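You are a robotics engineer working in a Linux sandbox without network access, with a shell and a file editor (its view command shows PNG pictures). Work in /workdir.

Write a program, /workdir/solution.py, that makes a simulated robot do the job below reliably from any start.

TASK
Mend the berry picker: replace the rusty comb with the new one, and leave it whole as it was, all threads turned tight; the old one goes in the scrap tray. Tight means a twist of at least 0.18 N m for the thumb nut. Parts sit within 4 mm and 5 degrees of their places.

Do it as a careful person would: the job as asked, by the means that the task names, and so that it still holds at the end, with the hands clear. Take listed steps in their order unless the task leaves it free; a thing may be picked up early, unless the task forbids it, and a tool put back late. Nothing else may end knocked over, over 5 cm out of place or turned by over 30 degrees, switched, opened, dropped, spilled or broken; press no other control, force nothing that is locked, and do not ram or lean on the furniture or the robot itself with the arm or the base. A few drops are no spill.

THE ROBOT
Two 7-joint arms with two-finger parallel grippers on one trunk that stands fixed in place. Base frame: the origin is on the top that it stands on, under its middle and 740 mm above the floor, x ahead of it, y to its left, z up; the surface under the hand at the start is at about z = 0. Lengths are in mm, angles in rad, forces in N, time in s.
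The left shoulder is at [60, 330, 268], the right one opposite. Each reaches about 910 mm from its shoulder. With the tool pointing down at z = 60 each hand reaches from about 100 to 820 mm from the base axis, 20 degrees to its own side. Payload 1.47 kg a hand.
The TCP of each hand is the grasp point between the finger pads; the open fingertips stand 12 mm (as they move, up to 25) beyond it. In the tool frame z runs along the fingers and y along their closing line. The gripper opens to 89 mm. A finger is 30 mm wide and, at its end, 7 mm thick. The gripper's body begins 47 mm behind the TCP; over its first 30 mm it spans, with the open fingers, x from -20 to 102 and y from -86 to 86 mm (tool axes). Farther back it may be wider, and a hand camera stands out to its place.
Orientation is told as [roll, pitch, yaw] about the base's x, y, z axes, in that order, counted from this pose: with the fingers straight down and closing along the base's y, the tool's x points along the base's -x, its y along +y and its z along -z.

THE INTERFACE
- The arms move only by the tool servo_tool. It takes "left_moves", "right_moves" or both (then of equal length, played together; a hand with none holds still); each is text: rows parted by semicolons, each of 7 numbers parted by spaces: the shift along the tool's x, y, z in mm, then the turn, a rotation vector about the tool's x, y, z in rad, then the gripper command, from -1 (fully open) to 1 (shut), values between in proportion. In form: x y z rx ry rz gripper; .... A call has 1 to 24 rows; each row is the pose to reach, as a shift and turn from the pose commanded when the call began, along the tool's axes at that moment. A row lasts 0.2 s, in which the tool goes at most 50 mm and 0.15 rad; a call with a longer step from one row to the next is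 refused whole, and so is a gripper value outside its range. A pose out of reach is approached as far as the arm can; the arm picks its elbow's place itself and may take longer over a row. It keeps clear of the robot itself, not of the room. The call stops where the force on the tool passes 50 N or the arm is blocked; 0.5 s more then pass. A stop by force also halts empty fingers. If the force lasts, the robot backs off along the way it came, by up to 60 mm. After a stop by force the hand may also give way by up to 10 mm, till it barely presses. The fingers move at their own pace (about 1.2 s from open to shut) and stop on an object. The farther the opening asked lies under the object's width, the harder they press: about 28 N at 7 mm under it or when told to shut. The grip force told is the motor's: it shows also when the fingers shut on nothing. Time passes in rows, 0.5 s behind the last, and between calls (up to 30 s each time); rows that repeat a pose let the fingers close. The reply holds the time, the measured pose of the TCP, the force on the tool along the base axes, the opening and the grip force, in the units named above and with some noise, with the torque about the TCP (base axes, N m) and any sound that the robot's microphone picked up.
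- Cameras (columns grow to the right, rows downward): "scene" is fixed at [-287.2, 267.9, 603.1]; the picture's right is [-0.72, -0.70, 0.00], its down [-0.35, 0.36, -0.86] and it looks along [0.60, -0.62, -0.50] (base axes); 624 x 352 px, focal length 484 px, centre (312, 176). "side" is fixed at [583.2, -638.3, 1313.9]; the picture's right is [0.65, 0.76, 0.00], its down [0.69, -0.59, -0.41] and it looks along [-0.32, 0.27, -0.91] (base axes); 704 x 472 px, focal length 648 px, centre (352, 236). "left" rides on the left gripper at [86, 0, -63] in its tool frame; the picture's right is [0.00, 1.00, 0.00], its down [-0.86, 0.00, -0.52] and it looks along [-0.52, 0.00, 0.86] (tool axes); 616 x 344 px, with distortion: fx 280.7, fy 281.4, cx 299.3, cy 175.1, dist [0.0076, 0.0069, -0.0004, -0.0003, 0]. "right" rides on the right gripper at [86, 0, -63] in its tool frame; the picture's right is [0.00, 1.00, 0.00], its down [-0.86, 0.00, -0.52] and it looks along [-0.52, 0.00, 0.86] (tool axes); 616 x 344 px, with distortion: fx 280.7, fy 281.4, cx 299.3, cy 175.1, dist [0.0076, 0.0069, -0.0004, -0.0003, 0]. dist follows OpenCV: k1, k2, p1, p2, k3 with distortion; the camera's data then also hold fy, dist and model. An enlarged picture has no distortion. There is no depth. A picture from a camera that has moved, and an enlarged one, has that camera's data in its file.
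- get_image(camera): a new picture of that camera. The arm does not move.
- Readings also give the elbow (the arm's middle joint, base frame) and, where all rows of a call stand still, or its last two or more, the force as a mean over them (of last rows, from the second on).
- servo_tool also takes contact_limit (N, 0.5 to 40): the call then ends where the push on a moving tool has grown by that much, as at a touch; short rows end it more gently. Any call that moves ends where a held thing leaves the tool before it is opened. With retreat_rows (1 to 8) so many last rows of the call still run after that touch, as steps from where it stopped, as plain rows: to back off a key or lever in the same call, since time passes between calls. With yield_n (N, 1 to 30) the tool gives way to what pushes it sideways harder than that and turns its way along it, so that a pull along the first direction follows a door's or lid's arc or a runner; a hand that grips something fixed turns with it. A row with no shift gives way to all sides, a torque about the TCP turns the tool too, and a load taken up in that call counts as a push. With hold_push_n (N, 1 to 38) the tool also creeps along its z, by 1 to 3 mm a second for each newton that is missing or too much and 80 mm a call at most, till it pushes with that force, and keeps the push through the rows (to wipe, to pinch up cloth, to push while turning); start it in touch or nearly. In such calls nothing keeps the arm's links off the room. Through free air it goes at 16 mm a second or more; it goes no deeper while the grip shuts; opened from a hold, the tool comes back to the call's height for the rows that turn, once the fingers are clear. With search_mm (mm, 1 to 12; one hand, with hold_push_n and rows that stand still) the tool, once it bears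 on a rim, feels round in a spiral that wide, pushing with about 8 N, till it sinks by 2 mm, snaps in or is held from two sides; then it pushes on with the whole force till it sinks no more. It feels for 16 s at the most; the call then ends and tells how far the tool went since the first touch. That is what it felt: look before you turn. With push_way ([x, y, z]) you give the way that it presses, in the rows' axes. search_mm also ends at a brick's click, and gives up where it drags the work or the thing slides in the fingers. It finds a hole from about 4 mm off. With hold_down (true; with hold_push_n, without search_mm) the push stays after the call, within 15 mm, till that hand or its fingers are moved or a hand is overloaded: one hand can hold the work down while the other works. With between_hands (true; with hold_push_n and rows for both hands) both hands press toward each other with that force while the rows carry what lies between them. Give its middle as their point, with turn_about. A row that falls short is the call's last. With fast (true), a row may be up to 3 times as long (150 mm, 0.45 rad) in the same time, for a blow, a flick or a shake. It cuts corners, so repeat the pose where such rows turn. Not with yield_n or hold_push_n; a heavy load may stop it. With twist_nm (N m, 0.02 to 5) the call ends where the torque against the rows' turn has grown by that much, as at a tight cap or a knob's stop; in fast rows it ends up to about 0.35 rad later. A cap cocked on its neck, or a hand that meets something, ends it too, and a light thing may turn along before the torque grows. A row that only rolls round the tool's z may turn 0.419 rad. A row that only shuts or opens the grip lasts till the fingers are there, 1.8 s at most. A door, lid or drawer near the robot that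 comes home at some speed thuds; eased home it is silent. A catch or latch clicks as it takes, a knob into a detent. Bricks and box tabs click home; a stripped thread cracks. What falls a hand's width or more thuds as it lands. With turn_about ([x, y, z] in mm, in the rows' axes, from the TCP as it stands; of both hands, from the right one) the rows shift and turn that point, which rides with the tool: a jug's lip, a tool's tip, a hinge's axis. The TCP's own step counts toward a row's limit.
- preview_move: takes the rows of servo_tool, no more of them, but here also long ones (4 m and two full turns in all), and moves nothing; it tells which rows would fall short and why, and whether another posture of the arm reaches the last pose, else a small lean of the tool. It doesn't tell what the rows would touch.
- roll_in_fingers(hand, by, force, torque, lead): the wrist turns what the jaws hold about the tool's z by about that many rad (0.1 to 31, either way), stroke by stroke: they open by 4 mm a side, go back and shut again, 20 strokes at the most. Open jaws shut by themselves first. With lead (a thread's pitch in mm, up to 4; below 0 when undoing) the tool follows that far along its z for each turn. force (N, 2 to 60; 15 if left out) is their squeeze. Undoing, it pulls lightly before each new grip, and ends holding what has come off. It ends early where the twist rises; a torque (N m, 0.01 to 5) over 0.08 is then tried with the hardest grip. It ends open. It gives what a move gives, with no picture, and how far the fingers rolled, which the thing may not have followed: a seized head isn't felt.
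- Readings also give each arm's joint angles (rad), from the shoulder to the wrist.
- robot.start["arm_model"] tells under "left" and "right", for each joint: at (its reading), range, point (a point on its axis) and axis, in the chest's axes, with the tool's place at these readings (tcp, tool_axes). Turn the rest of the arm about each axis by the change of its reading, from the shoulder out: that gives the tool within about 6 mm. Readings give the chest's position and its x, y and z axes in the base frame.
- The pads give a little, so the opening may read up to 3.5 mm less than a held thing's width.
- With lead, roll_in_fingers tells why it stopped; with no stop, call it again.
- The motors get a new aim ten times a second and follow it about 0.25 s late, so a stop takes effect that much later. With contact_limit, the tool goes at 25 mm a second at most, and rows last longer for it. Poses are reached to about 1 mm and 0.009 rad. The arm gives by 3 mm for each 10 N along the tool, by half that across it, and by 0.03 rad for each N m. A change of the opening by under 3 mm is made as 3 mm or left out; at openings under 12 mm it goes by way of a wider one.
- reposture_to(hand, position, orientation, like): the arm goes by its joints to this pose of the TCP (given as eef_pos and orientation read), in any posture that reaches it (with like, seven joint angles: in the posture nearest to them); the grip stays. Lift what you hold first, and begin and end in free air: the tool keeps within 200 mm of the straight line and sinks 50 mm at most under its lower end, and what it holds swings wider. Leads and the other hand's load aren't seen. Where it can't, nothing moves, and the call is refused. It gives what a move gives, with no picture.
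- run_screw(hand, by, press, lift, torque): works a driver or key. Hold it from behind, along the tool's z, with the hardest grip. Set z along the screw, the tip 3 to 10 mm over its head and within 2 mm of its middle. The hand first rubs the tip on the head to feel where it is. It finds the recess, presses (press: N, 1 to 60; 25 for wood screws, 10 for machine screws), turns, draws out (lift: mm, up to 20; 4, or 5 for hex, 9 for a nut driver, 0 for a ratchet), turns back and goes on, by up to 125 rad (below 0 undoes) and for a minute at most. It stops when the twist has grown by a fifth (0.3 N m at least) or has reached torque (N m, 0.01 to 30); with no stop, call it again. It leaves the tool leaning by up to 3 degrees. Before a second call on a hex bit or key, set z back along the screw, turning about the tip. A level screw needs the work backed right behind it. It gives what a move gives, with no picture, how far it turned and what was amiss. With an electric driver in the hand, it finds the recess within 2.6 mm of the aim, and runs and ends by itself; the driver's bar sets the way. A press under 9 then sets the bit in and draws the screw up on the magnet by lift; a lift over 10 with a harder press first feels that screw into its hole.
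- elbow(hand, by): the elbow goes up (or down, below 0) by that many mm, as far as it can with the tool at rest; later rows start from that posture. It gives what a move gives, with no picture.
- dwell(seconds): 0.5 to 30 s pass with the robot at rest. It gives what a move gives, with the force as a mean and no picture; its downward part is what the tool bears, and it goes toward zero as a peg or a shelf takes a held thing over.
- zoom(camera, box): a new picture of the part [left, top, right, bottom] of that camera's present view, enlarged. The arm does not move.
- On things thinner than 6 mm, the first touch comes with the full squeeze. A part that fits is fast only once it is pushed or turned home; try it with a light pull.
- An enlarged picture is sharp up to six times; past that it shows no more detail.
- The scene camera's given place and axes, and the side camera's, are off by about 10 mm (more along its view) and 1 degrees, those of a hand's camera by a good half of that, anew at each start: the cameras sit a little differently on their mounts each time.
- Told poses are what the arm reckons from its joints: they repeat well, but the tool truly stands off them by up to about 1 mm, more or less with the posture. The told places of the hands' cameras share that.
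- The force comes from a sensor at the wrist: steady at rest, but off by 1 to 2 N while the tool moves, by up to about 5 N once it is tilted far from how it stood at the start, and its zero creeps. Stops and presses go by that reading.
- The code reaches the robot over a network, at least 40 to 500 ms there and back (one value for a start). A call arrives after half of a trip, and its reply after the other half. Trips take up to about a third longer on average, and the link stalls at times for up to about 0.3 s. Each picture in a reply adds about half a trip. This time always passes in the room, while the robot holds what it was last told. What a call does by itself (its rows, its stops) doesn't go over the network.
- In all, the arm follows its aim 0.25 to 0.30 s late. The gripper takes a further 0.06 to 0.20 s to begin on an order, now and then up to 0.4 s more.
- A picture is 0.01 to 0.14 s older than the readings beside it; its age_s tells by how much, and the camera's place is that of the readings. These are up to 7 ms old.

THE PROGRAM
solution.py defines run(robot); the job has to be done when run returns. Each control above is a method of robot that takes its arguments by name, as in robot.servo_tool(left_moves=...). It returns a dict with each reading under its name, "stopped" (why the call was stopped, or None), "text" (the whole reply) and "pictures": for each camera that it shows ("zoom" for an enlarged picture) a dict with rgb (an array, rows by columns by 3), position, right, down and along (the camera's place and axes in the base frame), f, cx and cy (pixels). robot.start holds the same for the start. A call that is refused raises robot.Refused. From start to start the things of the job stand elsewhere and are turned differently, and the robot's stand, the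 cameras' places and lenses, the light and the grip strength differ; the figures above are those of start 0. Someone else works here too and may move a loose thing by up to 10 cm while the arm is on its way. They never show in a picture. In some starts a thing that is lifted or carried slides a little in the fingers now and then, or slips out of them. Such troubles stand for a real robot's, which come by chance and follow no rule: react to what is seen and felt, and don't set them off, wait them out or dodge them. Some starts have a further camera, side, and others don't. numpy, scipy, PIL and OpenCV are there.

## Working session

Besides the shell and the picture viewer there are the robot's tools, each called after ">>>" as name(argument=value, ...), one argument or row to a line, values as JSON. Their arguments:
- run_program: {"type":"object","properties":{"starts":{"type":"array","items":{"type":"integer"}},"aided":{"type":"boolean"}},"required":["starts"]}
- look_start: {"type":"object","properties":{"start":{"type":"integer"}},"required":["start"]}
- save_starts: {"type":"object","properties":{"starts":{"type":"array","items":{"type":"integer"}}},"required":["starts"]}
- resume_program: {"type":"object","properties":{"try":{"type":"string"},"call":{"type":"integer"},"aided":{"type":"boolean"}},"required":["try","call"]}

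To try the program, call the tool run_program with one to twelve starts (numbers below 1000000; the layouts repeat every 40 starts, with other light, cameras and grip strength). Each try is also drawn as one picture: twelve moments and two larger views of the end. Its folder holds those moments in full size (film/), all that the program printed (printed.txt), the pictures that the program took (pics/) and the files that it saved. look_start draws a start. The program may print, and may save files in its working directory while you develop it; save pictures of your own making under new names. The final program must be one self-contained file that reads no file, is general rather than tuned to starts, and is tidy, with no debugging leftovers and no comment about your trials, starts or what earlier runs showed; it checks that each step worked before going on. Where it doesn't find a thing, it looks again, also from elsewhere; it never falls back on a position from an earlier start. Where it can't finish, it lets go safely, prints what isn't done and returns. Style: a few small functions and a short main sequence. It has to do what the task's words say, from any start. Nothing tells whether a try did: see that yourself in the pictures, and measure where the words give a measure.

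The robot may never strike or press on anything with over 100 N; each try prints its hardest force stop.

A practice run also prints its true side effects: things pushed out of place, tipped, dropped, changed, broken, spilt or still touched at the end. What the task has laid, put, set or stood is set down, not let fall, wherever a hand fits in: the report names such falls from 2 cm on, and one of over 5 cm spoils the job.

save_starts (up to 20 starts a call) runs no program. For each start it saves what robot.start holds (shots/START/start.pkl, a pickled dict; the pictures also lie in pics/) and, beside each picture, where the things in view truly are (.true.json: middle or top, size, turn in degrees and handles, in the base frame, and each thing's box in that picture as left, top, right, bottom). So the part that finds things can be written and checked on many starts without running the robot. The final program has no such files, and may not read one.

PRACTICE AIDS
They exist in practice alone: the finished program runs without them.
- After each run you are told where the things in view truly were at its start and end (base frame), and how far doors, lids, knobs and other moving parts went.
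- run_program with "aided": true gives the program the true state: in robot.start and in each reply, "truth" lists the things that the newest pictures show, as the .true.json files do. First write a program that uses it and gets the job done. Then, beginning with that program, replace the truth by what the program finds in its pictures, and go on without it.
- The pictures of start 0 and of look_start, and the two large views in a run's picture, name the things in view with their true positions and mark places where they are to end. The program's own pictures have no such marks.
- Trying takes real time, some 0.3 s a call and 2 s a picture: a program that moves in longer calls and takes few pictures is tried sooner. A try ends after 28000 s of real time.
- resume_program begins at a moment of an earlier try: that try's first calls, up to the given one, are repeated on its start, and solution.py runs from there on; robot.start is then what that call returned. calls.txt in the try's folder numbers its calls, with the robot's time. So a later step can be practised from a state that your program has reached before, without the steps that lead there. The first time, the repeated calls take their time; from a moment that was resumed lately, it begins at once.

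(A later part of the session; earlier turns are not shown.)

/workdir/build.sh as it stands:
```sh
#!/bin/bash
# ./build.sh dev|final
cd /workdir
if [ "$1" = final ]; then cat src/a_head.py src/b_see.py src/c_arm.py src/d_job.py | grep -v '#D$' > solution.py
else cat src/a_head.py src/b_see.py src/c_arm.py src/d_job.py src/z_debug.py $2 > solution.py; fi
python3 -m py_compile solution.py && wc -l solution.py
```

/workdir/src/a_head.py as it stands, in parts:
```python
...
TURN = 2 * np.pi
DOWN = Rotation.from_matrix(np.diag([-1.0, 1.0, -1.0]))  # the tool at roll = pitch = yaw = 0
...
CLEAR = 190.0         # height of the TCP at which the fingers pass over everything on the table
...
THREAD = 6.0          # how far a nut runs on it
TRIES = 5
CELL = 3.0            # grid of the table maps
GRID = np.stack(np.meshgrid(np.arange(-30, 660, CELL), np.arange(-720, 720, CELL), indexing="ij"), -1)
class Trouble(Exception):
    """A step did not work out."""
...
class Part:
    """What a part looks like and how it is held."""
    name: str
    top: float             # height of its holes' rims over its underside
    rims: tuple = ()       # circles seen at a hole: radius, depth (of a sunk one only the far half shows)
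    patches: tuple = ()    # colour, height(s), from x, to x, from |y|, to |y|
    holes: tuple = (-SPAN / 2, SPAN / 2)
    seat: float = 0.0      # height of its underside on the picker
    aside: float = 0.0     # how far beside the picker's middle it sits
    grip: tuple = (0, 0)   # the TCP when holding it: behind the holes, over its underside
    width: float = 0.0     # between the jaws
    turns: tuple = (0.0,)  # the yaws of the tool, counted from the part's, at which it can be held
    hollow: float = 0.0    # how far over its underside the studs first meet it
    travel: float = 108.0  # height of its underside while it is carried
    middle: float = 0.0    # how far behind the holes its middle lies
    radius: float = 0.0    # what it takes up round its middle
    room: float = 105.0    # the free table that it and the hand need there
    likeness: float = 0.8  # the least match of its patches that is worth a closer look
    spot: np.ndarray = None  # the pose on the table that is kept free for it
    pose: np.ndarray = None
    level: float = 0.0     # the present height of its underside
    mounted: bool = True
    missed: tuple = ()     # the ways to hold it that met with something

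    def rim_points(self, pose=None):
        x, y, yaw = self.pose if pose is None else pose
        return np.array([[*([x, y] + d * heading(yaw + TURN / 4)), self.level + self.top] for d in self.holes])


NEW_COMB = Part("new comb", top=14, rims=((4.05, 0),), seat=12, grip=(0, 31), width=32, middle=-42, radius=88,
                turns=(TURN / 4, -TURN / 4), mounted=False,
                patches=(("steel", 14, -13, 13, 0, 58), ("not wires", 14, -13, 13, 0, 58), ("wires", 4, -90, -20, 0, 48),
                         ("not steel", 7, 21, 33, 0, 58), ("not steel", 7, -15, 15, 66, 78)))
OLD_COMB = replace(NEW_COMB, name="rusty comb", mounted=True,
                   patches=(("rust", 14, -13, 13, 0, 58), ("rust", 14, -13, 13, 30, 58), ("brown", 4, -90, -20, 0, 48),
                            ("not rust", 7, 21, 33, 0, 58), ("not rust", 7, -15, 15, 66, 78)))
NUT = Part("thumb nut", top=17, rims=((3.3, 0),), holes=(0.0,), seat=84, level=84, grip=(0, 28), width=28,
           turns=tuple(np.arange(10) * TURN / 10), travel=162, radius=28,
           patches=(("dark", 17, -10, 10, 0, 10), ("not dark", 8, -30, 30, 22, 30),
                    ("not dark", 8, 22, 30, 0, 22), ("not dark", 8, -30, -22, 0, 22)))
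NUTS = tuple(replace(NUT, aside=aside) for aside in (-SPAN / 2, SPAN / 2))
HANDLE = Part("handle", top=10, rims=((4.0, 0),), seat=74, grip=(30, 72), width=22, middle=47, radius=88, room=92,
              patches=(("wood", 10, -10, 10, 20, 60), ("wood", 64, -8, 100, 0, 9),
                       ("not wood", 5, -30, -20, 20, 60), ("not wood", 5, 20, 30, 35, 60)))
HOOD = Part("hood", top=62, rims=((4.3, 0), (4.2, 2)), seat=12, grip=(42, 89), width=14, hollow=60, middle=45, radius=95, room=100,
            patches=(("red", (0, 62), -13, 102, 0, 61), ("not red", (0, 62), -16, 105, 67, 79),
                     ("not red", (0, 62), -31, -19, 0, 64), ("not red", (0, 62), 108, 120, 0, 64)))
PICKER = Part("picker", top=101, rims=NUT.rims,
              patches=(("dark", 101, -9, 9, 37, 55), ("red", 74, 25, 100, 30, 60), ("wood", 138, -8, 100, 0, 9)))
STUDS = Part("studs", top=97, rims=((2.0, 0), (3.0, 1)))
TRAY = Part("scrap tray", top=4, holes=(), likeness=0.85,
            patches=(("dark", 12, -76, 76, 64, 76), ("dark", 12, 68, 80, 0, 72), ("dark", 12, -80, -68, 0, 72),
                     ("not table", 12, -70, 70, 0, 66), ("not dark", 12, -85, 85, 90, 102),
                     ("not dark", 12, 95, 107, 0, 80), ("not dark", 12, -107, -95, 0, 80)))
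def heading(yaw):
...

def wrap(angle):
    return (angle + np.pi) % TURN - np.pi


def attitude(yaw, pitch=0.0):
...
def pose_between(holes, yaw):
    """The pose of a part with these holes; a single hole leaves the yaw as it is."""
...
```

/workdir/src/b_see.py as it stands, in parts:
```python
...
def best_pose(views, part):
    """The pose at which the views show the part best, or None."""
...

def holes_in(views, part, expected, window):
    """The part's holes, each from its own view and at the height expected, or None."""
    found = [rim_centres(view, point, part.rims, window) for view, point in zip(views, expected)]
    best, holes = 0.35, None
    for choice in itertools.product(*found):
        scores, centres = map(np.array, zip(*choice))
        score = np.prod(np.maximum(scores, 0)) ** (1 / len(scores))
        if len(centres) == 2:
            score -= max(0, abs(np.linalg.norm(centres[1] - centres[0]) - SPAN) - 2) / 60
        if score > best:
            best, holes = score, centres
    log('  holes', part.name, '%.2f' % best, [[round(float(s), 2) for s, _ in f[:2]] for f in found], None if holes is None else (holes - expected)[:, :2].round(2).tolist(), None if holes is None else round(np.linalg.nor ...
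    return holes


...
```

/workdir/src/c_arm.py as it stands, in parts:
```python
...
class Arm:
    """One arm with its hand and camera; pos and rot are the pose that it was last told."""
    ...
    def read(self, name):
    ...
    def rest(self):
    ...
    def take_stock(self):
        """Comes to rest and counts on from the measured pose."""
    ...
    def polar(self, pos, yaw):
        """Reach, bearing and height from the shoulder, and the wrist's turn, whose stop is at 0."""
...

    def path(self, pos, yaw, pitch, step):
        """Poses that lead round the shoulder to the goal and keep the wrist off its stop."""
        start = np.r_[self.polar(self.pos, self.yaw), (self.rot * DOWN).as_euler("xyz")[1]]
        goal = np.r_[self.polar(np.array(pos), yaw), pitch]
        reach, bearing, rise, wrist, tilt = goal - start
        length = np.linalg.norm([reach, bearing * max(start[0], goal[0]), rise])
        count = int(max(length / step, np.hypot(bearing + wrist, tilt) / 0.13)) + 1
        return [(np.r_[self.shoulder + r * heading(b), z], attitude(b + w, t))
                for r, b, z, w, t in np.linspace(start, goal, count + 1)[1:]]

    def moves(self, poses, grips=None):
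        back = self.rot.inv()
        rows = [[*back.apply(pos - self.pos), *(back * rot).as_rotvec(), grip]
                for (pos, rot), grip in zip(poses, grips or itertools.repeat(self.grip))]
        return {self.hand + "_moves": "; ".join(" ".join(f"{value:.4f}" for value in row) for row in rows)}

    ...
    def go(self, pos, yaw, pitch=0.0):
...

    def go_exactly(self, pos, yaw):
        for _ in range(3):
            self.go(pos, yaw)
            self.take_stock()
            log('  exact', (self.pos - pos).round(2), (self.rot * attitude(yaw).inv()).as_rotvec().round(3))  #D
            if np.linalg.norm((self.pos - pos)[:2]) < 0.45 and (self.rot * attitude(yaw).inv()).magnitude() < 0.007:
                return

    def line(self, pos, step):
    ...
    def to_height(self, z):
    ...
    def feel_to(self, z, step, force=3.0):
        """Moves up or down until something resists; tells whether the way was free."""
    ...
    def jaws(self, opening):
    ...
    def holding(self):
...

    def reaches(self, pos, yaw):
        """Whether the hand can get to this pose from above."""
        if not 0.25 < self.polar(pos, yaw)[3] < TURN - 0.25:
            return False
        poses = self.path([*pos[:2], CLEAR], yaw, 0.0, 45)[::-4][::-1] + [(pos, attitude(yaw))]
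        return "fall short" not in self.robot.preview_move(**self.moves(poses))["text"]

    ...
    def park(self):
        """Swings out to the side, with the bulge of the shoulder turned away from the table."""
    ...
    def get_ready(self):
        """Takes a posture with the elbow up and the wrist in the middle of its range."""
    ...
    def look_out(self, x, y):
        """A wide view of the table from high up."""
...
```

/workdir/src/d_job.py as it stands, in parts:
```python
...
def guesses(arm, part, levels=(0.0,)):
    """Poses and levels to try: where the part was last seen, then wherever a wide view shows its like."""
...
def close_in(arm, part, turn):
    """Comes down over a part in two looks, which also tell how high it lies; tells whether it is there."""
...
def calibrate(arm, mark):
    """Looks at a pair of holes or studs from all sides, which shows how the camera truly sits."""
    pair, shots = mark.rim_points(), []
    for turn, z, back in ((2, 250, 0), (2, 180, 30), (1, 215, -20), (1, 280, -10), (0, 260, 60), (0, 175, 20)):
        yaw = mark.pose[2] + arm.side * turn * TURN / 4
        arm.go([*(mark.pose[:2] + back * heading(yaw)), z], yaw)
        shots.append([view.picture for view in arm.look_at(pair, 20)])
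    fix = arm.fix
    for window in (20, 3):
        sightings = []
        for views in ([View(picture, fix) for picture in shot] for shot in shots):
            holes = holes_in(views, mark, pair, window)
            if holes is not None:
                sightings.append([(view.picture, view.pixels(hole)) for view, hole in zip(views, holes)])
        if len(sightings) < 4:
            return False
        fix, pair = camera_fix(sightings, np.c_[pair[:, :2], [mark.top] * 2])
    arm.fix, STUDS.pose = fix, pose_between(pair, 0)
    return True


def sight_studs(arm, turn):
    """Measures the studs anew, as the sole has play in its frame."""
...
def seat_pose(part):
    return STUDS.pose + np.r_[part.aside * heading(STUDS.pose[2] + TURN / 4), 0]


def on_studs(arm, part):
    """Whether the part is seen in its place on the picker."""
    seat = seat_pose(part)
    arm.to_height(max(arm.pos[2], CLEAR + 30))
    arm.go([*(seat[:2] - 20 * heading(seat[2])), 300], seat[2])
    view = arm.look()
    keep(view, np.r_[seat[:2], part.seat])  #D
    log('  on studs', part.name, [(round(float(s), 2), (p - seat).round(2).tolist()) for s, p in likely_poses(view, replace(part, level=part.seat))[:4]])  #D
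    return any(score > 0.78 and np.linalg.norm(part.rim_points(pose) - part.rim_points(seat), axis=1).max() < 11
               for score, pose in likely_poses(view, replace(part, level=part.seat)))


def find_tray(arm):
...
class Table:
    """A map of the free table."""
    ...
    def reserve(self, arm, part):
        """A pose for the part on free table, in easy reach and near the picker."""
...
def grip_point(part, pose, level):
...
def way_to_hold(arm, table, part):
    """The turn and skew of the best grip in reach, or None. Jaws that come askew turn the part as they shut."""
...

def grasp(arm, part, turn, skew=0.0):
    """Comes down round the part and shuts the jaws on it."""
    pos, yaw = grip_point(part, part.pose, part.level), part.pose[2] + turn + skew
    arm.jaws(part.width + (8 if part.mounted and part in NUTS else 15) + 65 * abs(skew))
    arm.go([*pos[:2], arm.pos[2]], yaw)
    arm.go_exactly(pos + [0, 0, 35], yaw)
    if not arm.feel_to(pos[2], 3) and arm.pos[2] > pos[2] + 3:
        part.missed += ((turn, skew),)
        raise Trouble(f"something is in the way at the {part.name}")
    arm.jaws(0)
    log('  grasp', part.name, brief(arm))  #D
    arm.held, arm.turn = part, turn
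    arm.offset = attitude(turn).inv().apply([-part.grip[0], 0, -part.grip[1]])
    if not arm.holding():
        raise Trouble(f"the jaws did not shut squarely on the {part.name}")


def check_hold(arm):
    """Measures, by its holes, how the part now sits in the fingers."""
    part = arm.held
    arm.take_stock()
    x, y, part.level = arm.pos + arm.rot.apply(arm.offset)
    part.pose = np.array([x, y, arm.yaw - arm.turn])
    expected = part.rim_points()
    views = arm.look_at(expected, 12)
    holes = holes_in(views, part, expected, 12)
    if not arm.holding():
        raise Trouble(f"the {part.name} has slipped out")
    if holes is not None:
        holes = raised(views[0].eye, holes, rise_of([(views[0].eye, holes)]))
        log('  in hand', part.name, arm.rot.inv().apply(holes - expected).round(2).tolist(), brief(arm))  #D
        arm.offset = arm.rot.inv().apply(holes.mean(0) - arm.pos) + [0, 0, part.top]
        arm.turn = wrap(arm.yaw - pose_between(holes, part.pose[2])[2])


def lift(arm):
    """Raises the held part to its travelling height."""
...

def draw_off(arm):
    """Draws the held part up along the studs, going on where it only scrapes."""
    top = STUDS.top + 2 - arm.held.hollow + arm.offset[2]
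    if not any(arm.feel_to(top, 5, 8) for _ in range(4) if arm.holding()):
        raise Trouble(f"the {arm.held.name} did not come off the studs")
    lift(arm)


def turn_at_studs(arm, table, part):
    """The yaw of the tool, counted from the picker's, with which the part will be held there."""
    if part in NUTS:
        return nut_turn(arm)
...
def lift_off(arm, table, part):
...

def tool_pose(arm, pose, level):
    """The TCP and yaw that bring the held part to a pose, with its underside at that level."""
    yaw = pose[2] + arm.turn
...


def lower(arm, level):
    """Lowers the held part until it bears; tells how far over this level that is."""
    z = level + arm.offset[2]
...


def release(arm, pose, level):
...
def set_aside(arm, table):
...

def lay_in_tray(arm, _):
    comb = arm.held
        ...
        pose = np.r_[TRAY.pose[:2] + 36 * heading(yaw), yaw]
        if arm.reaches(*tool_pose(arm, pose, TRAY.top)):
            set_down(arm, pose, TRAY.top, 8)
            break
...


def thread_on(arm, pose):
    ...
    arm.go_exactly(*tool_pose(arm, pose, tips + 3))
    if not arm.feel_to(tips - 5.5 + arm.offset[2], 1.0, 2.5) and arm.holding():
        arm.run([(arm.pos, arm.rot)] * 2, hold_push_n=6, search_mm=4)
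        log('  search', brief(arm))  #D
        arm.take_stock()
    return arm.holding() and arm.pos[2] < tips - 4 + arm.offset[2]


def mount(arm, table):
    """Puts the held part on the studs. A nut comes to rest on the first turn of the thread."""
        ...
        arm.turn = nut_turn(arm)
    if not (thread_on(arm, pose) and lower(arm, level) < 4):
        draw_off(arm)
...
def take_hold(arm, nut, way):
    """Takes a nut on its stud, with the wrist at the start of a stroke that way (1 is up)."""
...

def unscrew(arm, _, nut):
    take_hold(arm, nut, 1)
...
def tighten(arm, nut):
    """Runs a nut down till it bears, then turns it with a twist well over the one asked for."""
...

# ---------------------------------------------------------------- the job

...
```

View /tmp/a.png

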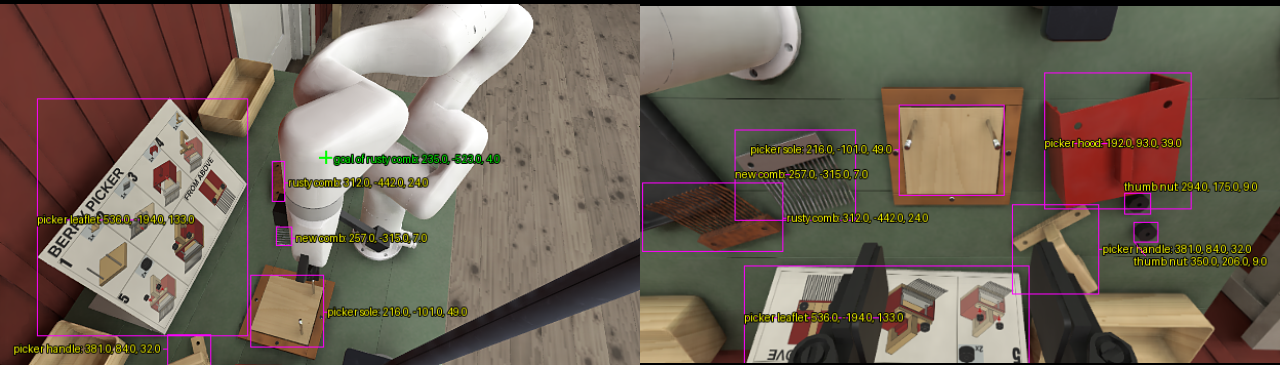

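```bash
cd /workdir && cp -r src src_022 && python3 - <<'EOF'
import re
def sub(path, old, new):
    s=open(path).read(); assert s.count(old)==1,(path,old,s.count(old)); open(path,'w').write(s.replace(old,new))
A,B,C,D='src/a_head.py','src/b_see.py','src/c_arm.py','src/d_job.py'
sub(A,"TRIES = 5\n","NOD = 0.085           # the tilt, tines down, at which the sole's back edge passes over the frame\nTRIES = 8\n")
sub(A,"travel: float = 108.0 ","travel: float = 120.0 ")
sub(A,'''PICKER = Part("picker", top=101, rims=NUT.rims,
''','''PICKER = Part("picker", top=101, rims=NUT.rims, grip=(25, 146), width=22, turns=(TURN / 2,), travel=24, middle=45,
''')
sub(B,"def holes_in(views, part, expected, window):","def holes_in(views, part, expected, window, least=0.35):")
sub(B,"best, holes = 0.35, None","best, holes = least, None")
s=open(C).read()
i,j=s.index("    def path("),s.index("    def moves(")
s=s[:i]+'''    def path(self, pos, yaw, pitch, step):
        """Poses that lead straight to the goal, but round the arm's base, and keep the wrist off its stop."""
        start, goal = self.polar(self.pos, self.yaw), self.polar(np.array(pos), yaw)
        reach, bearing, z, _ = np.array([self.polar(point, 0) for point in np.linspace(self.pos, pos, 100)]).T
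        xy = self.shoulder + (np.maximum(reach, min(230, start[0], goal[0])) * heading(bearing)).T
        wrist, tilt = np.linspace([start[3], (self.rot * DOWN).as_euler("xyz")[1]], [goal[3], pitch], 100).T
        track = np.c_[xy, z, bearing + wrist, tilt]
        rows = np.r_[0, np.cumsum(np.linalg.norm(np.diff(track, axis=0) / [step, step, step, 0.14, 0.14], axis=1))]
        marks = np.linspace(0, rows[-1], int(rows[-1]) + 2)[1:]
        return [(row[:3], attitude(*row[3:])) for row in np.array([np.interp(marks, rows, column) for column in track.T]).T]

'''+s[j:]
open(C,'w').write(s)

s=open(D).read()
def rep(name, new, nxt=None):
    global s
    i=s.index(f"def {name}(")
    m=re.search(r"\n\n\n(def |class |# ----)",s[i:])
    j=i+m.start() if m else len(s)
    s=s[:i]+new.strip('\n')+s[j:]
def drop(name):
    global s
    i=s.index(f"def {name}("); m=re.search(r"\n\n\n(def |class |# ----)",s[i:]); s=s[:i]+s[i+m.start()+3:]
s=s.replace('''((2, 250, 0), (2, 180, 30), (1, 215, -20), (1, 280, -10), (0, 260, 60), (0, 175, 20)):
        yaw = mark.pose[2] + arm.side * turn * TURN / 4
        arm.go([*(mark.pose[:2] + back * heading(yaw)), z], yaw)
''','''((2, 250, 0), (2, 180, 30), (1, 215, -10), (1, 280, 10), (0, 260, 60), (0, 175, 30)):
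        yaw = mark.pose[2] + arm.side * turn * TURN / 4
        arm.run(arm.path([*(mark.pose[:2] + back * heading(yaw)), z], yaw, 0.0, 45))
''')
s=s.replace("    arm.fix, STUDS.pose = fix, pose_between(pair, 0)\n","    arm.fix, STUDS.pose = fix, pose_between(pair, 0)\n    mark.pose = STUDS.pose\n")
rep('grasp','''
def grasp(arm, part, turn, skew=0.0):
    """Comes down round the part and shuts the jaws on it."""
    pos, yaw = grip_point(part, part.pose, part.level), part.pose[2] + turn + skew
    arm.jaws(part.width + (8 if part.mounted and part in NUTS else 15) + 65 * abs(skew))
    arm.go([*pos[:2], arm.pos[2]], yaw)
    arm.go_exactly(pos + [0, 0, 35], yaw)
    arm.feel_to(pos[2], 3)
    if arm.pos[2] > pos[2] + (3 if part.mounted else 9):
        part.missed += ((turn, skew),)
        raise Trouble(f"something is in the way at the {part.name}")
    arm.jaws(0)
    log('  grasp', part.name, brief(arm))  #D
    arm.held, arm.turn = part, turn
    arm.offset = attitude(turn).inv().apply([-part.grip[0], 0, part.level - arm.pos[2]])
    if not arm.holding():
        raise Trouble(f"the jaws did not shut squarely on the {part.name}")
''')
s=s.replace("holes = holes_in(views, part, expected, 12)\n","holes = holes_in(views, part, expected, 12, least=0.47)\n")
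s=s.replace('''    x, y, part.level = arm.pos + arm.rot.apply(arm.offset)
    part.pose = np.array([x, y, arm.yaw - arm.turn])
''','''    part.pose, part.level = arm.load()
''')
rep('pick_up','''
def home_in(arm, table, part):
    """Finds a loose part, on the table or on top of something, and hovers over it; gives the way to hold it."""
    for part.pose, part.level in guesses(arm, part, (0.0, HOOD.top + 6)):
        way = way_to_hold(arm, table, part)
        if way is not None:
            arm.jaws(part.width + 20 + 55 * abs(way[1]))
            if close_in(arm, part, sum(way)):
                return way
    raise Trouble(f"the {part.name} is not to be found within reach")


def pick_up(arm, table, part):
    grasp(arm, part, *home_in(arm, table, part))
    lift(arm)
''')
rep('draw_off','''
def draw_off(arm):
    """Draws the held part up along the studs; if it sticks, it is left on them."""
    part = arm.held
    top = STUDS.top + 2 - part.hollow + arm.offset[2]
    if not any(arm.pos[2] > top or arm.feel_to(top, 4, 6) for _ in range(2)):
        lower(arm, part.seat)
        release(arm, seat_pose(part), part.seat)
        raise Trouble(f"the {part.name} did not come off the studs")
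    lift(arm)
''')
rep('tool_pose','''
def tool_pose(arm, pose, level, nod=0.0):
    """The TCP, yaw and pitch that bring the held part to a pose, with its underside at that level."""
    yaw, pitch = pose[2] + arm.turn, -nod * np.cos(arm.turn)
    return np.r_[pose[:2], level] - attitude(yaw, pitch).apply(arm.offset), yaw, pitch
''')
s=s.replace("arm.reaches(*tool_pose(arm, pose, TRAY.top))","arm.reaches(*tool_pose(arm, pose, TRAY.top)[:2])")
rep('lower','''
def lower(arm, level, force=8.0):
    """Lowers the held part until it bears, firmly enough to right a tilt; tells how far over this level that is."""
    z = level + arm.offset[2]
    if arm.holding() and (arm.pos[2] < z + 12 or arm.feel_to(z + 10, 4, force)):
        arm.feel_to(z - 6, 1.2, force)
    if not arm.holding():
        raise Trouble(f"the {arm.held.name} has slipped out")
    return arm.pos[2] - z
''')
s=s.replace("def lower(arm, level, force=8.0):","def lower(arm, level):").replace("z + 10, 4, force","z + 10, 4, 8").replace("z - 6, 1.2, force","z - 6, 1.2, 8")
s=s.replace("def lay_in_tray(arm, _):","def lay_in_tray(arm):")
s=s.replace('''    if not arm.feel_to(tips - 5.5 + arm.offset[2], 1.0, 2.5) and arm.holding():
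        arm.run([(arm.pos, arm.rot)] * 2, hold_push_n=6, search_mm=4)
        log('  search', brief(arm))  #D
        arm.take_stock()
    return arm.holding() and arm.pos[2] < tips - 4 + arm.offset[2]
''','''    arm.feel_to(tips - 5.5 + arm.offset[2], 1.0, 2.5)
    if arm.holding() and arm.load()[1] > tips - 4:
        arm.run([(arm.pos, arm.rot)] * 2, hold_push_n=6, search_mm=4)
        log('  search', brief(arm))  #D
        arm.take_stock()
    return arm.holding() and arm.load()[1] < tips - 4
''')
s=s.replace("lower(arm, level) < 4):","lower(arm, level) < 6):")
s=s.replace("def unscrew(arm, _, nut):","def unscrew(arm, nut):")
i=s.index("# ---------------------------------------------------------------- the job")
s=s[:i]+'''# ---------------------------------------------------------------- the whole picker

def hemmed_in(arms):
    """Whether the tines end so near an arm's base that a comb cannot be lifted past it."""
    tips = STUDS.rim_points()[:, :2] - 100 * heading(STUDS.pose[2])
    return any(np.linalg.norm(tips - arm.shoulder, axis=1).min() < 110 for arm in arms)


def shifted(pose, back, aside=0.0):
    return pose + np.r_[back * heading(pose[2]) + aside * heading(pose[2] + TURN / 4), 0]


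def slide_into_frame(arm, pose):
    """Lowers the sole's front edge into the frame and slides it up to the wall; tells whether it went in."""
    for aside in (0, 2, -2, 4, -4):
        arm.go(*tool_pose(arm, shifted(pose, 18, aside), PICKER.travel, NOD))
        if lower(arm, 3) < 5:
            arm.to_height(arm.pos[2] + 3)
            free = arm.run(arm.line(arm.pos - np.r_[32 * heading(pose[2]), 0], 2), contact_limit=3)
            log('  slide', free, arm.load(), brief(arm))  #D
            arm.go(*tool_pose(arm, shifted(arm.load()[0], 1), 4))
            return lower(arm, 0) < 3 and not free
    lower(arm, 0)
    return False


def turn_round(arm, table, picker):
    """Lifts the picker out of its frame by the handle and puts it back the other way round."""
    turn, _ = home_in(arm, table, picker)
    start, level = picker.pose, picker.level
    if picker.spot is None:
        picker.spot = shifted(start, 2 * picker.middle) + [0, 0, TURN / 2]
    grasp(arm, picker, turn)
    arm.to_height(arm.pos[2] + 4)
    check_hold(arm)
    for back, rise in ((0, 5), (18, 5), (18, picker.travel)):
        arm.go(*tool_pose(arm, shifted(start, back), level + rise, NOD))
    seated = slide_into_frame(arm, picker.spot)
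    release(arm, arm.load()[0], 0.0)
    home_in(arm, table, picker)
    log('  turned', seated, picker.pose, picker.spot, picker.level)  #D
    if not seated or picker.level or np.linalg.norm(picker.rim_points() - picker.rim_points(picker.spot), axis=1).max() > 6:
        raise Trouble("the picker does not sit in its frame")
    STUDS.pose, picker.spot = picker.pose, None


# ---------------------------------------------------------------- the job

def take_off(arm, table, part):
    """Takes a part off the picker, or from where it fell."""
    if not part.mounted:
        pick_up(arm, table, part)
    elif part in NUTS:
        unscrew(arm, part)
    else:
        lift_off(arm, table, part)


def remove(arm, table, part):
    if not arm.held:
        take_off(arm, table, part)
    set_aside(arm, table)


def scrap(arm, table, part):
    if not arm.held:
        find_tray(arm)
        take_off(arm, table, part)
    lay_in_tray(arm)


def fit(arm, table, part):
    """Fetches a part and puts it in its place on the picker."""
    if not (part.mounted or arm.held):
        sight_studs(arm, turn_at_studs(arm, table, part))
        pick_up(arm, table, part)
        part.spot = part.pose if part.spot is None else part.spot
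    if arm.held:
        mount(arm, table)
    if part in NUTS:
        tighten(arm, part)


def recover(arm, part):
    """Sees what has become of a part after a mishap."""
    if arm.holding() and not part.mounted:
        return
    if arm.holding():
        lower(arm, part.level * (part is not PICKER))
    if arm.held:
        part.pose, part.level, arm.held = arm.load()[0], 0.0, None
    arm.jaws(max(arm.read("width"), part.width + 9))
    arm.to_height(max(arm.pos[2], CLEAR + 30))
    if part is not PICKER:
        was_mounted, part.mounted = part.mounted, on_studs(arm, part)
        if part.mounted and not (was_mounted and part.level):
            part.level = part.seat + THREAD * (part in NUTS)


def persist(step, arm, table, part):
    """Repeats a step until it works."""
    for attempt in range(TRIES):
        try:
            if attempt:
                recover(arm, part)
            return step(arm, table, part)
        except Trouble as trouble:
            last = trouble
            log('  TROUBLE', trouble, brief(arm))  #D
    raise last


def call_up(arm, other):
    """Parks the other arm and readies this one."""
    if not arm.ready:
        other.park()
        arm.get_ready()


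def find_picker(arms):
    """Finds the picker; gives the arms, first the one that has it at the easier distance."""
    scout, other = sorted(arms, key=lambda arm: abs(arm.pos[1]))
    call_up(scout, other)
    for PICKER.pose, _ in guesses(scout, PICKER):
        arm, other = sorted(arms, key=lambda arm: abs(arm.polar(PICKER.pose, 0)[0] - 480))
        call_up(arm, other)
        if calibrate(arm, PICKER):
            return arm, other
        call_up(*sorted(arms, key=lambda arm: arm is not scout))
    raise Trouble("the picker is not to be found")


def survey(arm):
    """Notes where the new comb and the tray lie, and keeps room free for the parts that come off."""
    views = [arm.look_out(330, arm.side * y) for y in (-150, 50, 250)]
    table = Table(views)
    NEW_COMB.pose, TRAY.pose = best_pose(views, NEW_COMB), best_pose(views, TRAY)
    log('  survey', NEW_COMB.pose, TRAY.pose)  #D
    for part in (HOOD, HANDLE, *NUTS):
        part.spot = table.reserve(arm, part)
    return table


def arm_for(step, arm, other):
    """Readies the arm for a step: the other one serves a tray that is beyond the first."""
    if step is scrap and (TRAY.pose is None or arm.polar(TRAY.pose, 0)[0] > 700):
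        call_up(other, arm)
        if not (calibrate(other, STUDS) or calibrate(other, STUDS)):
            raise Trouble(f"the {other.hand} hand's camera does not find the studs")
        return other
    call_up(arm, other)
    return arm


def let_go(arm):
    """Sets down what the hand holds right where it is, and lifts the hand clear."""
    if arm.holding():
        arm.feel_to(arm.offset[2] - 4, 2)
    arm.held = None
    arm.jaws(arm.read("width") + 9)
    arm.feel_to(max(arm.pos[2], 300), 5, 10)


def run(robot):
    arms = [Arm(robot, "left"), Arm(robot, "right")]
    steps = [(remove, part) for part in (*NUTS, HANDLE, HOOD)] + [(scrap, OLD_COMB)]
    steps += [(fit, part) for part in (NEW_COMB, HOOD, HANDLE, *NUTS)]
    try:
        arm, other = find_picker(arms)
        table = survey(arm)
        if hemmed_in(arms):
            steps = [(turn_round, PICKER), *steps, (turn_round, PICKER)]
        while steps:
            step, part = steps[0]
            persist(step, arm_for(step, arm, other), table, part)
            steps.pop(0)
        print("The picker is mended.")
    except (Trouble, robot.Refused) as trouble:
        print(f"Stopped: {trouble}. Not done:", ", ".join(f"{step.__name__} ({part.name})" for step, part in steps))
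    for arm in arms:
        let_go(arm)
'''
s=s.replace('''    return STUDS.pose + np.r_[part.aside * heading(STUDS.pose[2] + TURN / 4), 0]''','''    return shifted(STUDS.pose, 0, part.aside)''')
s=s.replace('''def shifted(pose, back, aside=0.0):
    return pose + np.r_[back * heading(pose[2]) + aside * heading(pose[2] + TURN / 4), 0]


''','')
s=s.replace('''    arm.to_height(max(arm.pos[2], CLEAR + 30))
    arm.go([*(seat[:2]''','''    arm.go([*(seat[:2]''')
open(D,'w').write(s)
sub(A,'''def wrap(angle):''','''def shifted(pose, back, aside=0.0):
    return pose + np.r_[back * heading(pose[2]) + aside * heading(pose[2] + TURN / 4), 0]


def wrap(angle):''')
sub(C,'''    def reaches(''','''    def load(self):
        """The pose and level of the held part."""
        x, y, level = self.pos + self.rot.apply(self.offset)
        return np.array([x, y, self.yaw - self.turn]), level

    def reaches(''')
sub(C,'''    def go_exactly(self, pos, yaw):
        for _ in range(3):
            self.go(pos, yaw)
''','''    def go_exactly(self, pos, yaw, pitch=0.0):
        for _ in range(3):
            self.go(pos, yaw, pitch)
''')
sub(C,"and (self.rot * attitude(yaw).inv()).magnitude() < 0.007","and (self.rot * attitude(yaw, pitch).inv()).magnitude() < 0.007")
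EOF
cat > src/z_debug.py <<'EOF'


# ---- debugging aids (not in the final program)
import pickle as _pickle
np.set_printoptions(suppress=True, linewidth=220, precision=2)
_LOG = open('log.txt', 'w'); _S = {'n': 0, 'calls': 0, 't': 0, 'truth': None, 'step': 0}
def log(*a):
    print('%4d %6.1f' % (_S['calls'], _S['t']), *a, file=_LOG, flush=True)
_RESUME = None   # (state file, step number)
_STOP = None
def _parts(): return dict(new=NEW_COMB, old=OLD_COMB, n0=NUTS[0], n1=NUTS[1], handle=HANDLE, hood=HOOD, tray=TRAY, studs=STUDS, picker=PICKER)
_find_picker, _survey, _hemmed_in, _arm_for, _persist = find_picker, survey, hemmed_in, arm_for, persist
def find_picker(arms):
    if not _RESUME:
        _S['arms'] = _find_picker(arms); return _S['arms']
    d = _pickle.load(open(_RESUME[0], 'rb')); out = []
    for hand, fix, grip, first, shoulder, ready in d['arms']:
        a = arms[hand == 'right']
        a.fix, a.grip, a.first, a.shoulder, a.ready = fix, grip, (first[0], Rotation.from_quat(first[1]), first[2]), shoulder, ready; a.take_stock(); out.append(a)
    table = Table.__new__(Table); table.__dict__.update(d['table'])
    for n, p in _parts().items(): p.__dict__.update(d['parts'][n])
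    _S.update(arms=out, table=table, hemmed=d['hemmed'])
    return out
def survey(arm):
    if not _RESUME: _S['table'] = _survey(arm)
    return _S['table']
def hemmed_in(arms):
    if not _RESUME: _S['hemmed'] = _hemmed_in(arms)
    return _S['hemmed']
def arm_for(step, arm, other):
    k = _S['step'] = _S['step'] + 1
    if _RESUME and k < _RESUME[1]: return None
    if _STOP and k > _STOP: raise SystemError('stop')
    log('==', k, step.__name__)
    arms = [(a.hand, a.fix, a.grip, (a.first[0], a.first[1].as_quat(), a.first[2]), a.shoulder, a.ready) for a in (arm, other)]
    _pickle.dump(dict(arms=arms, table=_S['table'].__dict__, calls=_S['calls'], hemmed=_S['hemmed'],
                      parts={n: {f: getattr(p, f) for f in ('pose', 'level', 'spot', 'mounted', 'missed')} for n, p in _parts().items()}), open('state%02d.pkl' % k, 'wb'))
    return _arm_for(step, arm, other)
def persist(step, arm, table, part):
    if arm: _persist(step, arm, table, part)
def dbg_breakaway(arm):
    for nut in NUTS:
        nut.level = nut.seat
        take_hold(arm, nut, 1); arm.jaws(36); arm.rest(); t0 = arm.read('ft_torque')[2]; out = []; arm.jaws(0)
        for k in range(14):
            arm.run([(arm.pos, Rotation.from_euler('z', 0.03) * arm.rot)] * 3); out.append(float(round(arm.read('ft_torque')[2] - t0, 2)))
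        log('  BREAK', out)
        arm.jaws(36); arm.to_height(CLEAR)
def brief(arm):
    r, h = arm.reply, arm.hand
    ex = [l for l in r['text'].split('\n') if not l.startswith(('left_', 'right_', 'chest', 'time_s')) and 'joints allow' not in l]
    return f"{r[h+'_eef_pos']} {r[h+'_orientation']} F{r[h+'_force']} T{r[h+'_ft_torque']} w{r[h+'_width']} g{r[h+'_finger_force']} " + ' | '.join(ex)
def keep(view, point):
    _S['n'] += 1
    _pickle.dump(dict(pic=view.picture, eye=view.eye, axes=view.axes, point=point, call=_S['calls']), open('z%04d.pkl' % _S['calls'], 'wb'))
class _Spy:
    def __init__(self, robot): 
        self.robot, self.start, self.Refused = robot, dict(robot.start), robot.Refused
        if _RESUME: self.start['pictures'] = dict(left=None, right=None); _S['calls'] = _pickle.load(open(_RESUME[0], 'rb'))['calls']
    def __getattr__(self, name):
        def call(**kw):
            _S['calls'] += 1
            r = getattr(self.robot, name)(**kw)
            _S['t'] = r.get('time_s', _S['t'])
            if r.get('truth'):
                for t in r['truth']:
                    if 'centre' in t:
                        k = (t['name'], tuple(t['centre']), t['yaw'], t['tilt'])
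                        if k not in _S.setdefault('seen', set()): _S['seen'].add(k); log('     TRUE', *k)
            if 'sound' in r.get('text', '') or 'thud' in r.get('text', '') or 'heard' in r.get('text', ''): log('     SOUND', [l for l in r['text'].split('\n') if 'sound' in l or 'heard' in l])
            return r
        return call
_run = run
def _after(): pass
def run(robot):
    import traceback
    try:
        _run(_Spy(robot)); _after()
    except Exception:
        log(traceback.format_exc()); print(traceback.format_exc()[-200:])
    log('== end')
EOF
cat > /tmp/x1.py <<'EOF'
_STOP = 1
_tr = turn_round
def turn_round(arm, table, picker):
    for k in range(4):
        _persist(_tr, arm, table, picker)
EOF
./build.sh dev /tmp/x1.py; python3 -m pyflakes solution.py 2>/dev/null | head
```

```text
1079 solution.py
```

```bash
cd /workdir && sed -i 's/lower(arm, part.level \* (part is not PICKER))/lower(arm, 0)/' src/d_job.py && ./build.sh dev /tmp/x1.py
```

```text
1079 solution.py
```

>>> run_program(
  starts=[62,44,42,75],
  aided=true,
)

```text
start 62: the program ran to its end; ended at 337 s after 253 calls; force stops 0; side effects: none; picture: runs/027_start62/film.png
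truly, at the start (base frame, mm): new comb middle [135.0, 76.0, 7.0], turned 95.0 degrees; picker hood middle [265.0, 250.0, 51.0], turned -90.0 degrees; picker handle middle [267.0, 250.0, 106.0], turned -90.0 degrees; thumb nut middle [220.0, 296.0, 92.0], turned -90.0 degrees; thumb nut middle [220.0, 204.0, 92.0], turned -90.0 degrees; rusty comb middle [178.0, 250.0, 19.0], turned -90.0 degrees; scrap tray top [197.0, -170.0, 4.0], turned -86.0 degrees; picker leaflet middle [536.0, 78.0, 133.0], turned -109.0 degrees; berry punnet middle [620.0, 550.0, 35.0], turned -90.0 degrees; picker sole middle [265.0, 250.0, 49.0], turned -90.0 degrees; scrap tray middle [197.0, -170.0, 11.0], turned -86.0 degrees
truly, at the end (base frame, mm): new comb middle [135.0, 76.0, 7.0], turned 95.0 degrees; picker hood middle [265.0, 249.0, 51.0], turned -90.0 degrees; picker handle middle [267.0, 249.0, 106.0], turned -90.0 degrees; thumb nut middle [220.0, 296.0, 92.0], turned -90.0 degrees; thumb nut middle [220.0, 204.0, 92.0], turned -90.0 degrees; rusty comb middle [178.0, 249.0, 19.0], turned -90.0 degrees; scrap tray top [197.0, -170.0, 4.0], turned -86.0 degrees; picker sole middle [265.0, 249.0, 49.0], turned -90.0 degrees; picker leaflet middle [536.0, 78.0, 133.0], turned -109.0 degrees
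    ~~~~~~~^^^^^^^^^^^^^^^^^^
  File "solution.py", line 1026, in arm_for
    if _STOP and k > _STOP: raise SystemError('stop')
                            ^^^^^^^^^^^^^^^^^^^^^^^^^
SystemError: stop

start 44: the program ran to its end; ended at 571 s after 386 calls; force stops 0; side effects: none; picture: runs/027_start44/film.png
truly, at the start (base frame, mm): new comb middle [228.0, 88.0, 7.0], turned -99.0 degrees; picker hood middle [265.0, 250.0, 51.0], turned -90.0 degrees; picker handle middle [267.0, 250.0, 106.0], turned -90.0 degrees; thumb nut middle [220.0, 296.0, 92.0], turned -90.0 degrees; thumb nut middle [220.0, 204.0, 92.0], turned -90.0 degrees; rusty comb middle [178.0, 250.0, 19.0], turned -90.0 degrees; scrap tray top [188.0, -129.0, 4.0], turned -75.0 degrees; picker leaflet middle [512.0, 125.0, 133.0], turned -90.0 degrees; berry punnet middle [620.0, 550.0, 35.0], turned -90.0 degrees; picker sole middle [265.0, 250.0, 49.0], turned -90.0 degrees; scrap tray middle [188.0, -129.0, 11.0], turned -75.0 degrees
truly, at the end (base frame, mm): new comb middle [228.0, 88.0, 7.0], turned -99.0 degrees; picker hood middle [265.0, 251.0, 51.0], turned -90.0 degrees; picker handle middle [267.0, 251.0, 106.0], turned -90.0 degrees; thumb nut middle [220.0, 297.0, 92.0], turned -90.0 degrees; thumb nut middle [220.0, 205.0, 92.0], turned -90.0 degrees; rusty comb middle [177.0, 251.0, 19.0], turned -90.0 degrees; scrap tray top [188.0, -129.0, 4.0], turned -75.0 degrees; picker sole middle [265.0, 251.0, 49.0], turned -90.0 degrees; picker leaflet middle [512.0, 125.0, 133.0], turned -90.0 degrees; scrap tray middle [188.0, -129.0, 11.0], turned -75.0 degrees
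    ~~~~~~~^^^^^^^^^^^^^^^^^^
  File "solution.py", line 1026, in arm_for
    if _STOP and k > _STOP: raise SystemError('stop')
                            ^^^^^^^^^^^^^^^^^^^^^^^^^
SystemError: stop

start 42: the program ran to its end; ended at 392 s after 190 calls; force stops 0; side effects: none; picture: runs/027_start42/film.png
truly, at the start (base frame, mm): new comb middle [314.0, -296.0, 7.0], turned 117.0 degrees; picker hood middle [215.0, -100.0, 51.0], turned -90.0 degrees; picker handle middle [217.0, -100.0, 106.0], turned -90.0 degrees; thumb nut middle [170.0, -54.0, 92.0], turned -90.0 degrees; thumb nut middle [170.0, -146.0, 92.0], turned -90.0 degrees; rusty comb middle [128.0, -100.0, 19.0], turned -90.0 degrees; scrap tray top [263.0, -524.0, 4.0], turned -71.0 degrees; picker leaflet middle [548.0, -174.0, 133.0], turned -93.0 degrees; picker sole middle [215.0, -100.0, 49.0], turned -90.0 degrees; scrap tray middle [263.0, -524.0, 11.0], turned -71.0 degrees; berry punnet middle [570.0, 200.0, 35.0], turned -90.0 degrees; berry punnet middle [570.0, -700.0, 35.0], turned -90.0 degrees
truly, at the end (base frame, mm): new comb middle [314.0, -296.0, 7.0], turned 117.0 degrees; picker hood middle [214.0, -101.0, 51.0], turned -90.0 degrees; picker handle middle [216.0, -101.0, 106.0], turned -90.0 degrees; thumb nut middle [170.0, -54.0, 92.0], turned -90.0 degrees; thumb nut middle [292.0, 178.0, 9.0], turned 51.0 degrees; rusty comb middle [128.0, -101.0, 19.0], turned -90.0 degrees; scrap tray top [263.0, -524.0, 4.0], turned -71.0 degrees; berry punnet middle [570.0, 200.0, 35.0], turned -90.0 degrees; picker sole middle [214.0, -101.0, 49.0], turned -90.0 degrees; picker leaflet middle [548.0, -174.0, 133.0], turned -93.0 degrees
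    ~~~~~~~^^^^^^^^^^^^^^^^^^
  File "solution.py", line 1026, in arm_for
    if _STOP and k > _STOP: raise SystemError('stop')
                            ^^^^^^^^^^^^^^^^^^^^^^^^^
SystemError: stop

start 75: the program ran to its end; ended at 739 s after 559 calls; force stops 0; side effects: none; picture: runs/027_start75/film.png
truly, at the start (base frame, mm): new comb middle [181.0, 65.0, 7.0], turned 99.0 degrees; picker hood middle [265.0, 250.0, 51.0], turned -90.0 degrees; picker handle middle [267.0, 250.0, 106.0], turned -90.0 degrees; thumb nut middle [220.0, 296.0, 92.0], turned -90.0 degrees; thumb nut middle [220.0, 204.0, 92.0], turned -90.0 degrees; rusty comb middle [178.0, 250.0, 19.0], turned -90.0 degrees; scrap tray top [262.0, -174.0, 4.0], turned -101.0 degrees; picker leaflet middle [519.0, 108.0, 133.0], turned -100.0 degrees; picker sole middle [265.0, 250.0, 49.0], turned -90.0 degrees; scrap tray middle [262.0, -174.0, 11.0], turned -101.0 degrees; berry punnet middle [620.0, 550.0, 35.0], turned -90.0 degrees
truly, at the end (base frame, mm): new comb middle [181.0, 65.0, 7.0], turned 99.0 degrees; picker hood middle [265.0, 250.0, 51.0], turned -90.0 degrees; picker handle middle [267.0, 250.0, 106.0], turned -90.0 degrees; thumb nut middle [220.0, 296.0, 92.0], turned -90.0 degrees; thumb nut middle [220.0, 204.0, 92.0], turned -90.0 degrees; rusty comb middle [179.0, 248.0, 19.0], turned -89.0 degrees; scrap tray top [262.0, -174.0, 4.0], turned -101.0 degrees; picker sole middle [265.0, 250.0, 49.0], turned -90.0 degrees; picker leaflet middle [519.0, 108.0, 133.0], turned -100.0 degrees
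    ~~~~~~~^^^^^^^^^^^^^^^^^^
  File "solution.py", line 1026, in arm_for
    if _STOP and k > _STOP: raise SystemError('stop')
                            ^^^^^^^^^^^^^^^^^^^^^^^^^
SystemError: stop
```

```bash
cd /workdir; ls; ls runs | tail -20; wc -l src/*.py; cat build.sh; cat resume.sh; cat lg.sh
```

```text
__pycache__
build.sh
dev
lg.sh
pics
resume.sh
runs
shots
solution.py
src
src_022
start0
tab.py
022_start42
022_start43
022_start45
022_start48
022_start49
022_start54
022_start58
022_start61
022_start62
022_start65
022_start74
022_start75
023_start49
024_start49
025_start49
026_start49
027_start42
027_start44
027_start62
027_start75
  108 src/a_head.py
  145 src/b_see.py
  153 src/c_arm.py
  587 src/d_job.py
   81 src/z_debug.py
 1074 total
#!/bin/bash
# ./build.sh dev|final
cd /workdir
if [ "$1" = final ]; then cat src/a_head.py src/b_see.py src/c_arm.py src/d_job.py | grep -v '#D$' > solution.py
else cat src/a_head.py src/b_see.py src/c_arm.py src/d_job.py src/z_debug.py $2 > solution.py; fi
python3 -m py_compile solution.py && wc -l solution.py
#!/bin/bash
# ./resume.sh 019_start0 step  -> builds solution.py that resumes at that step, prints the call
cd /workdir; f=/workdir/runs/$1/state$(printf %02d $2).pkl
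echo "_RESUME = ('$f', $2)" > /tmp/extra.py; [ -n "$3" ] && cat $3 >> /tmp/extra.py; ./build.sh dev /tmp/extra.py
python3 -c "import pickle;print('call',pickle.load(open('$f','rb'))['calls'])"
#!/bin/bash
# lg.sh run from-pattern [n] [width]
awk -v p="$2" '$0~p{f=1} f' /workdir/runs/$1/log.txt | grep -v -E ' spin |  stop |TRUE (picker leaf|scrap)' | sed -E 's/stopped in row/STOP/; s/the force on the tool changed by as much as was asked; the commanded pose now lies.*//; s/, / /g; s/ +/ /g' | cut -c1-${4:-170} | head -${3:-60}
```

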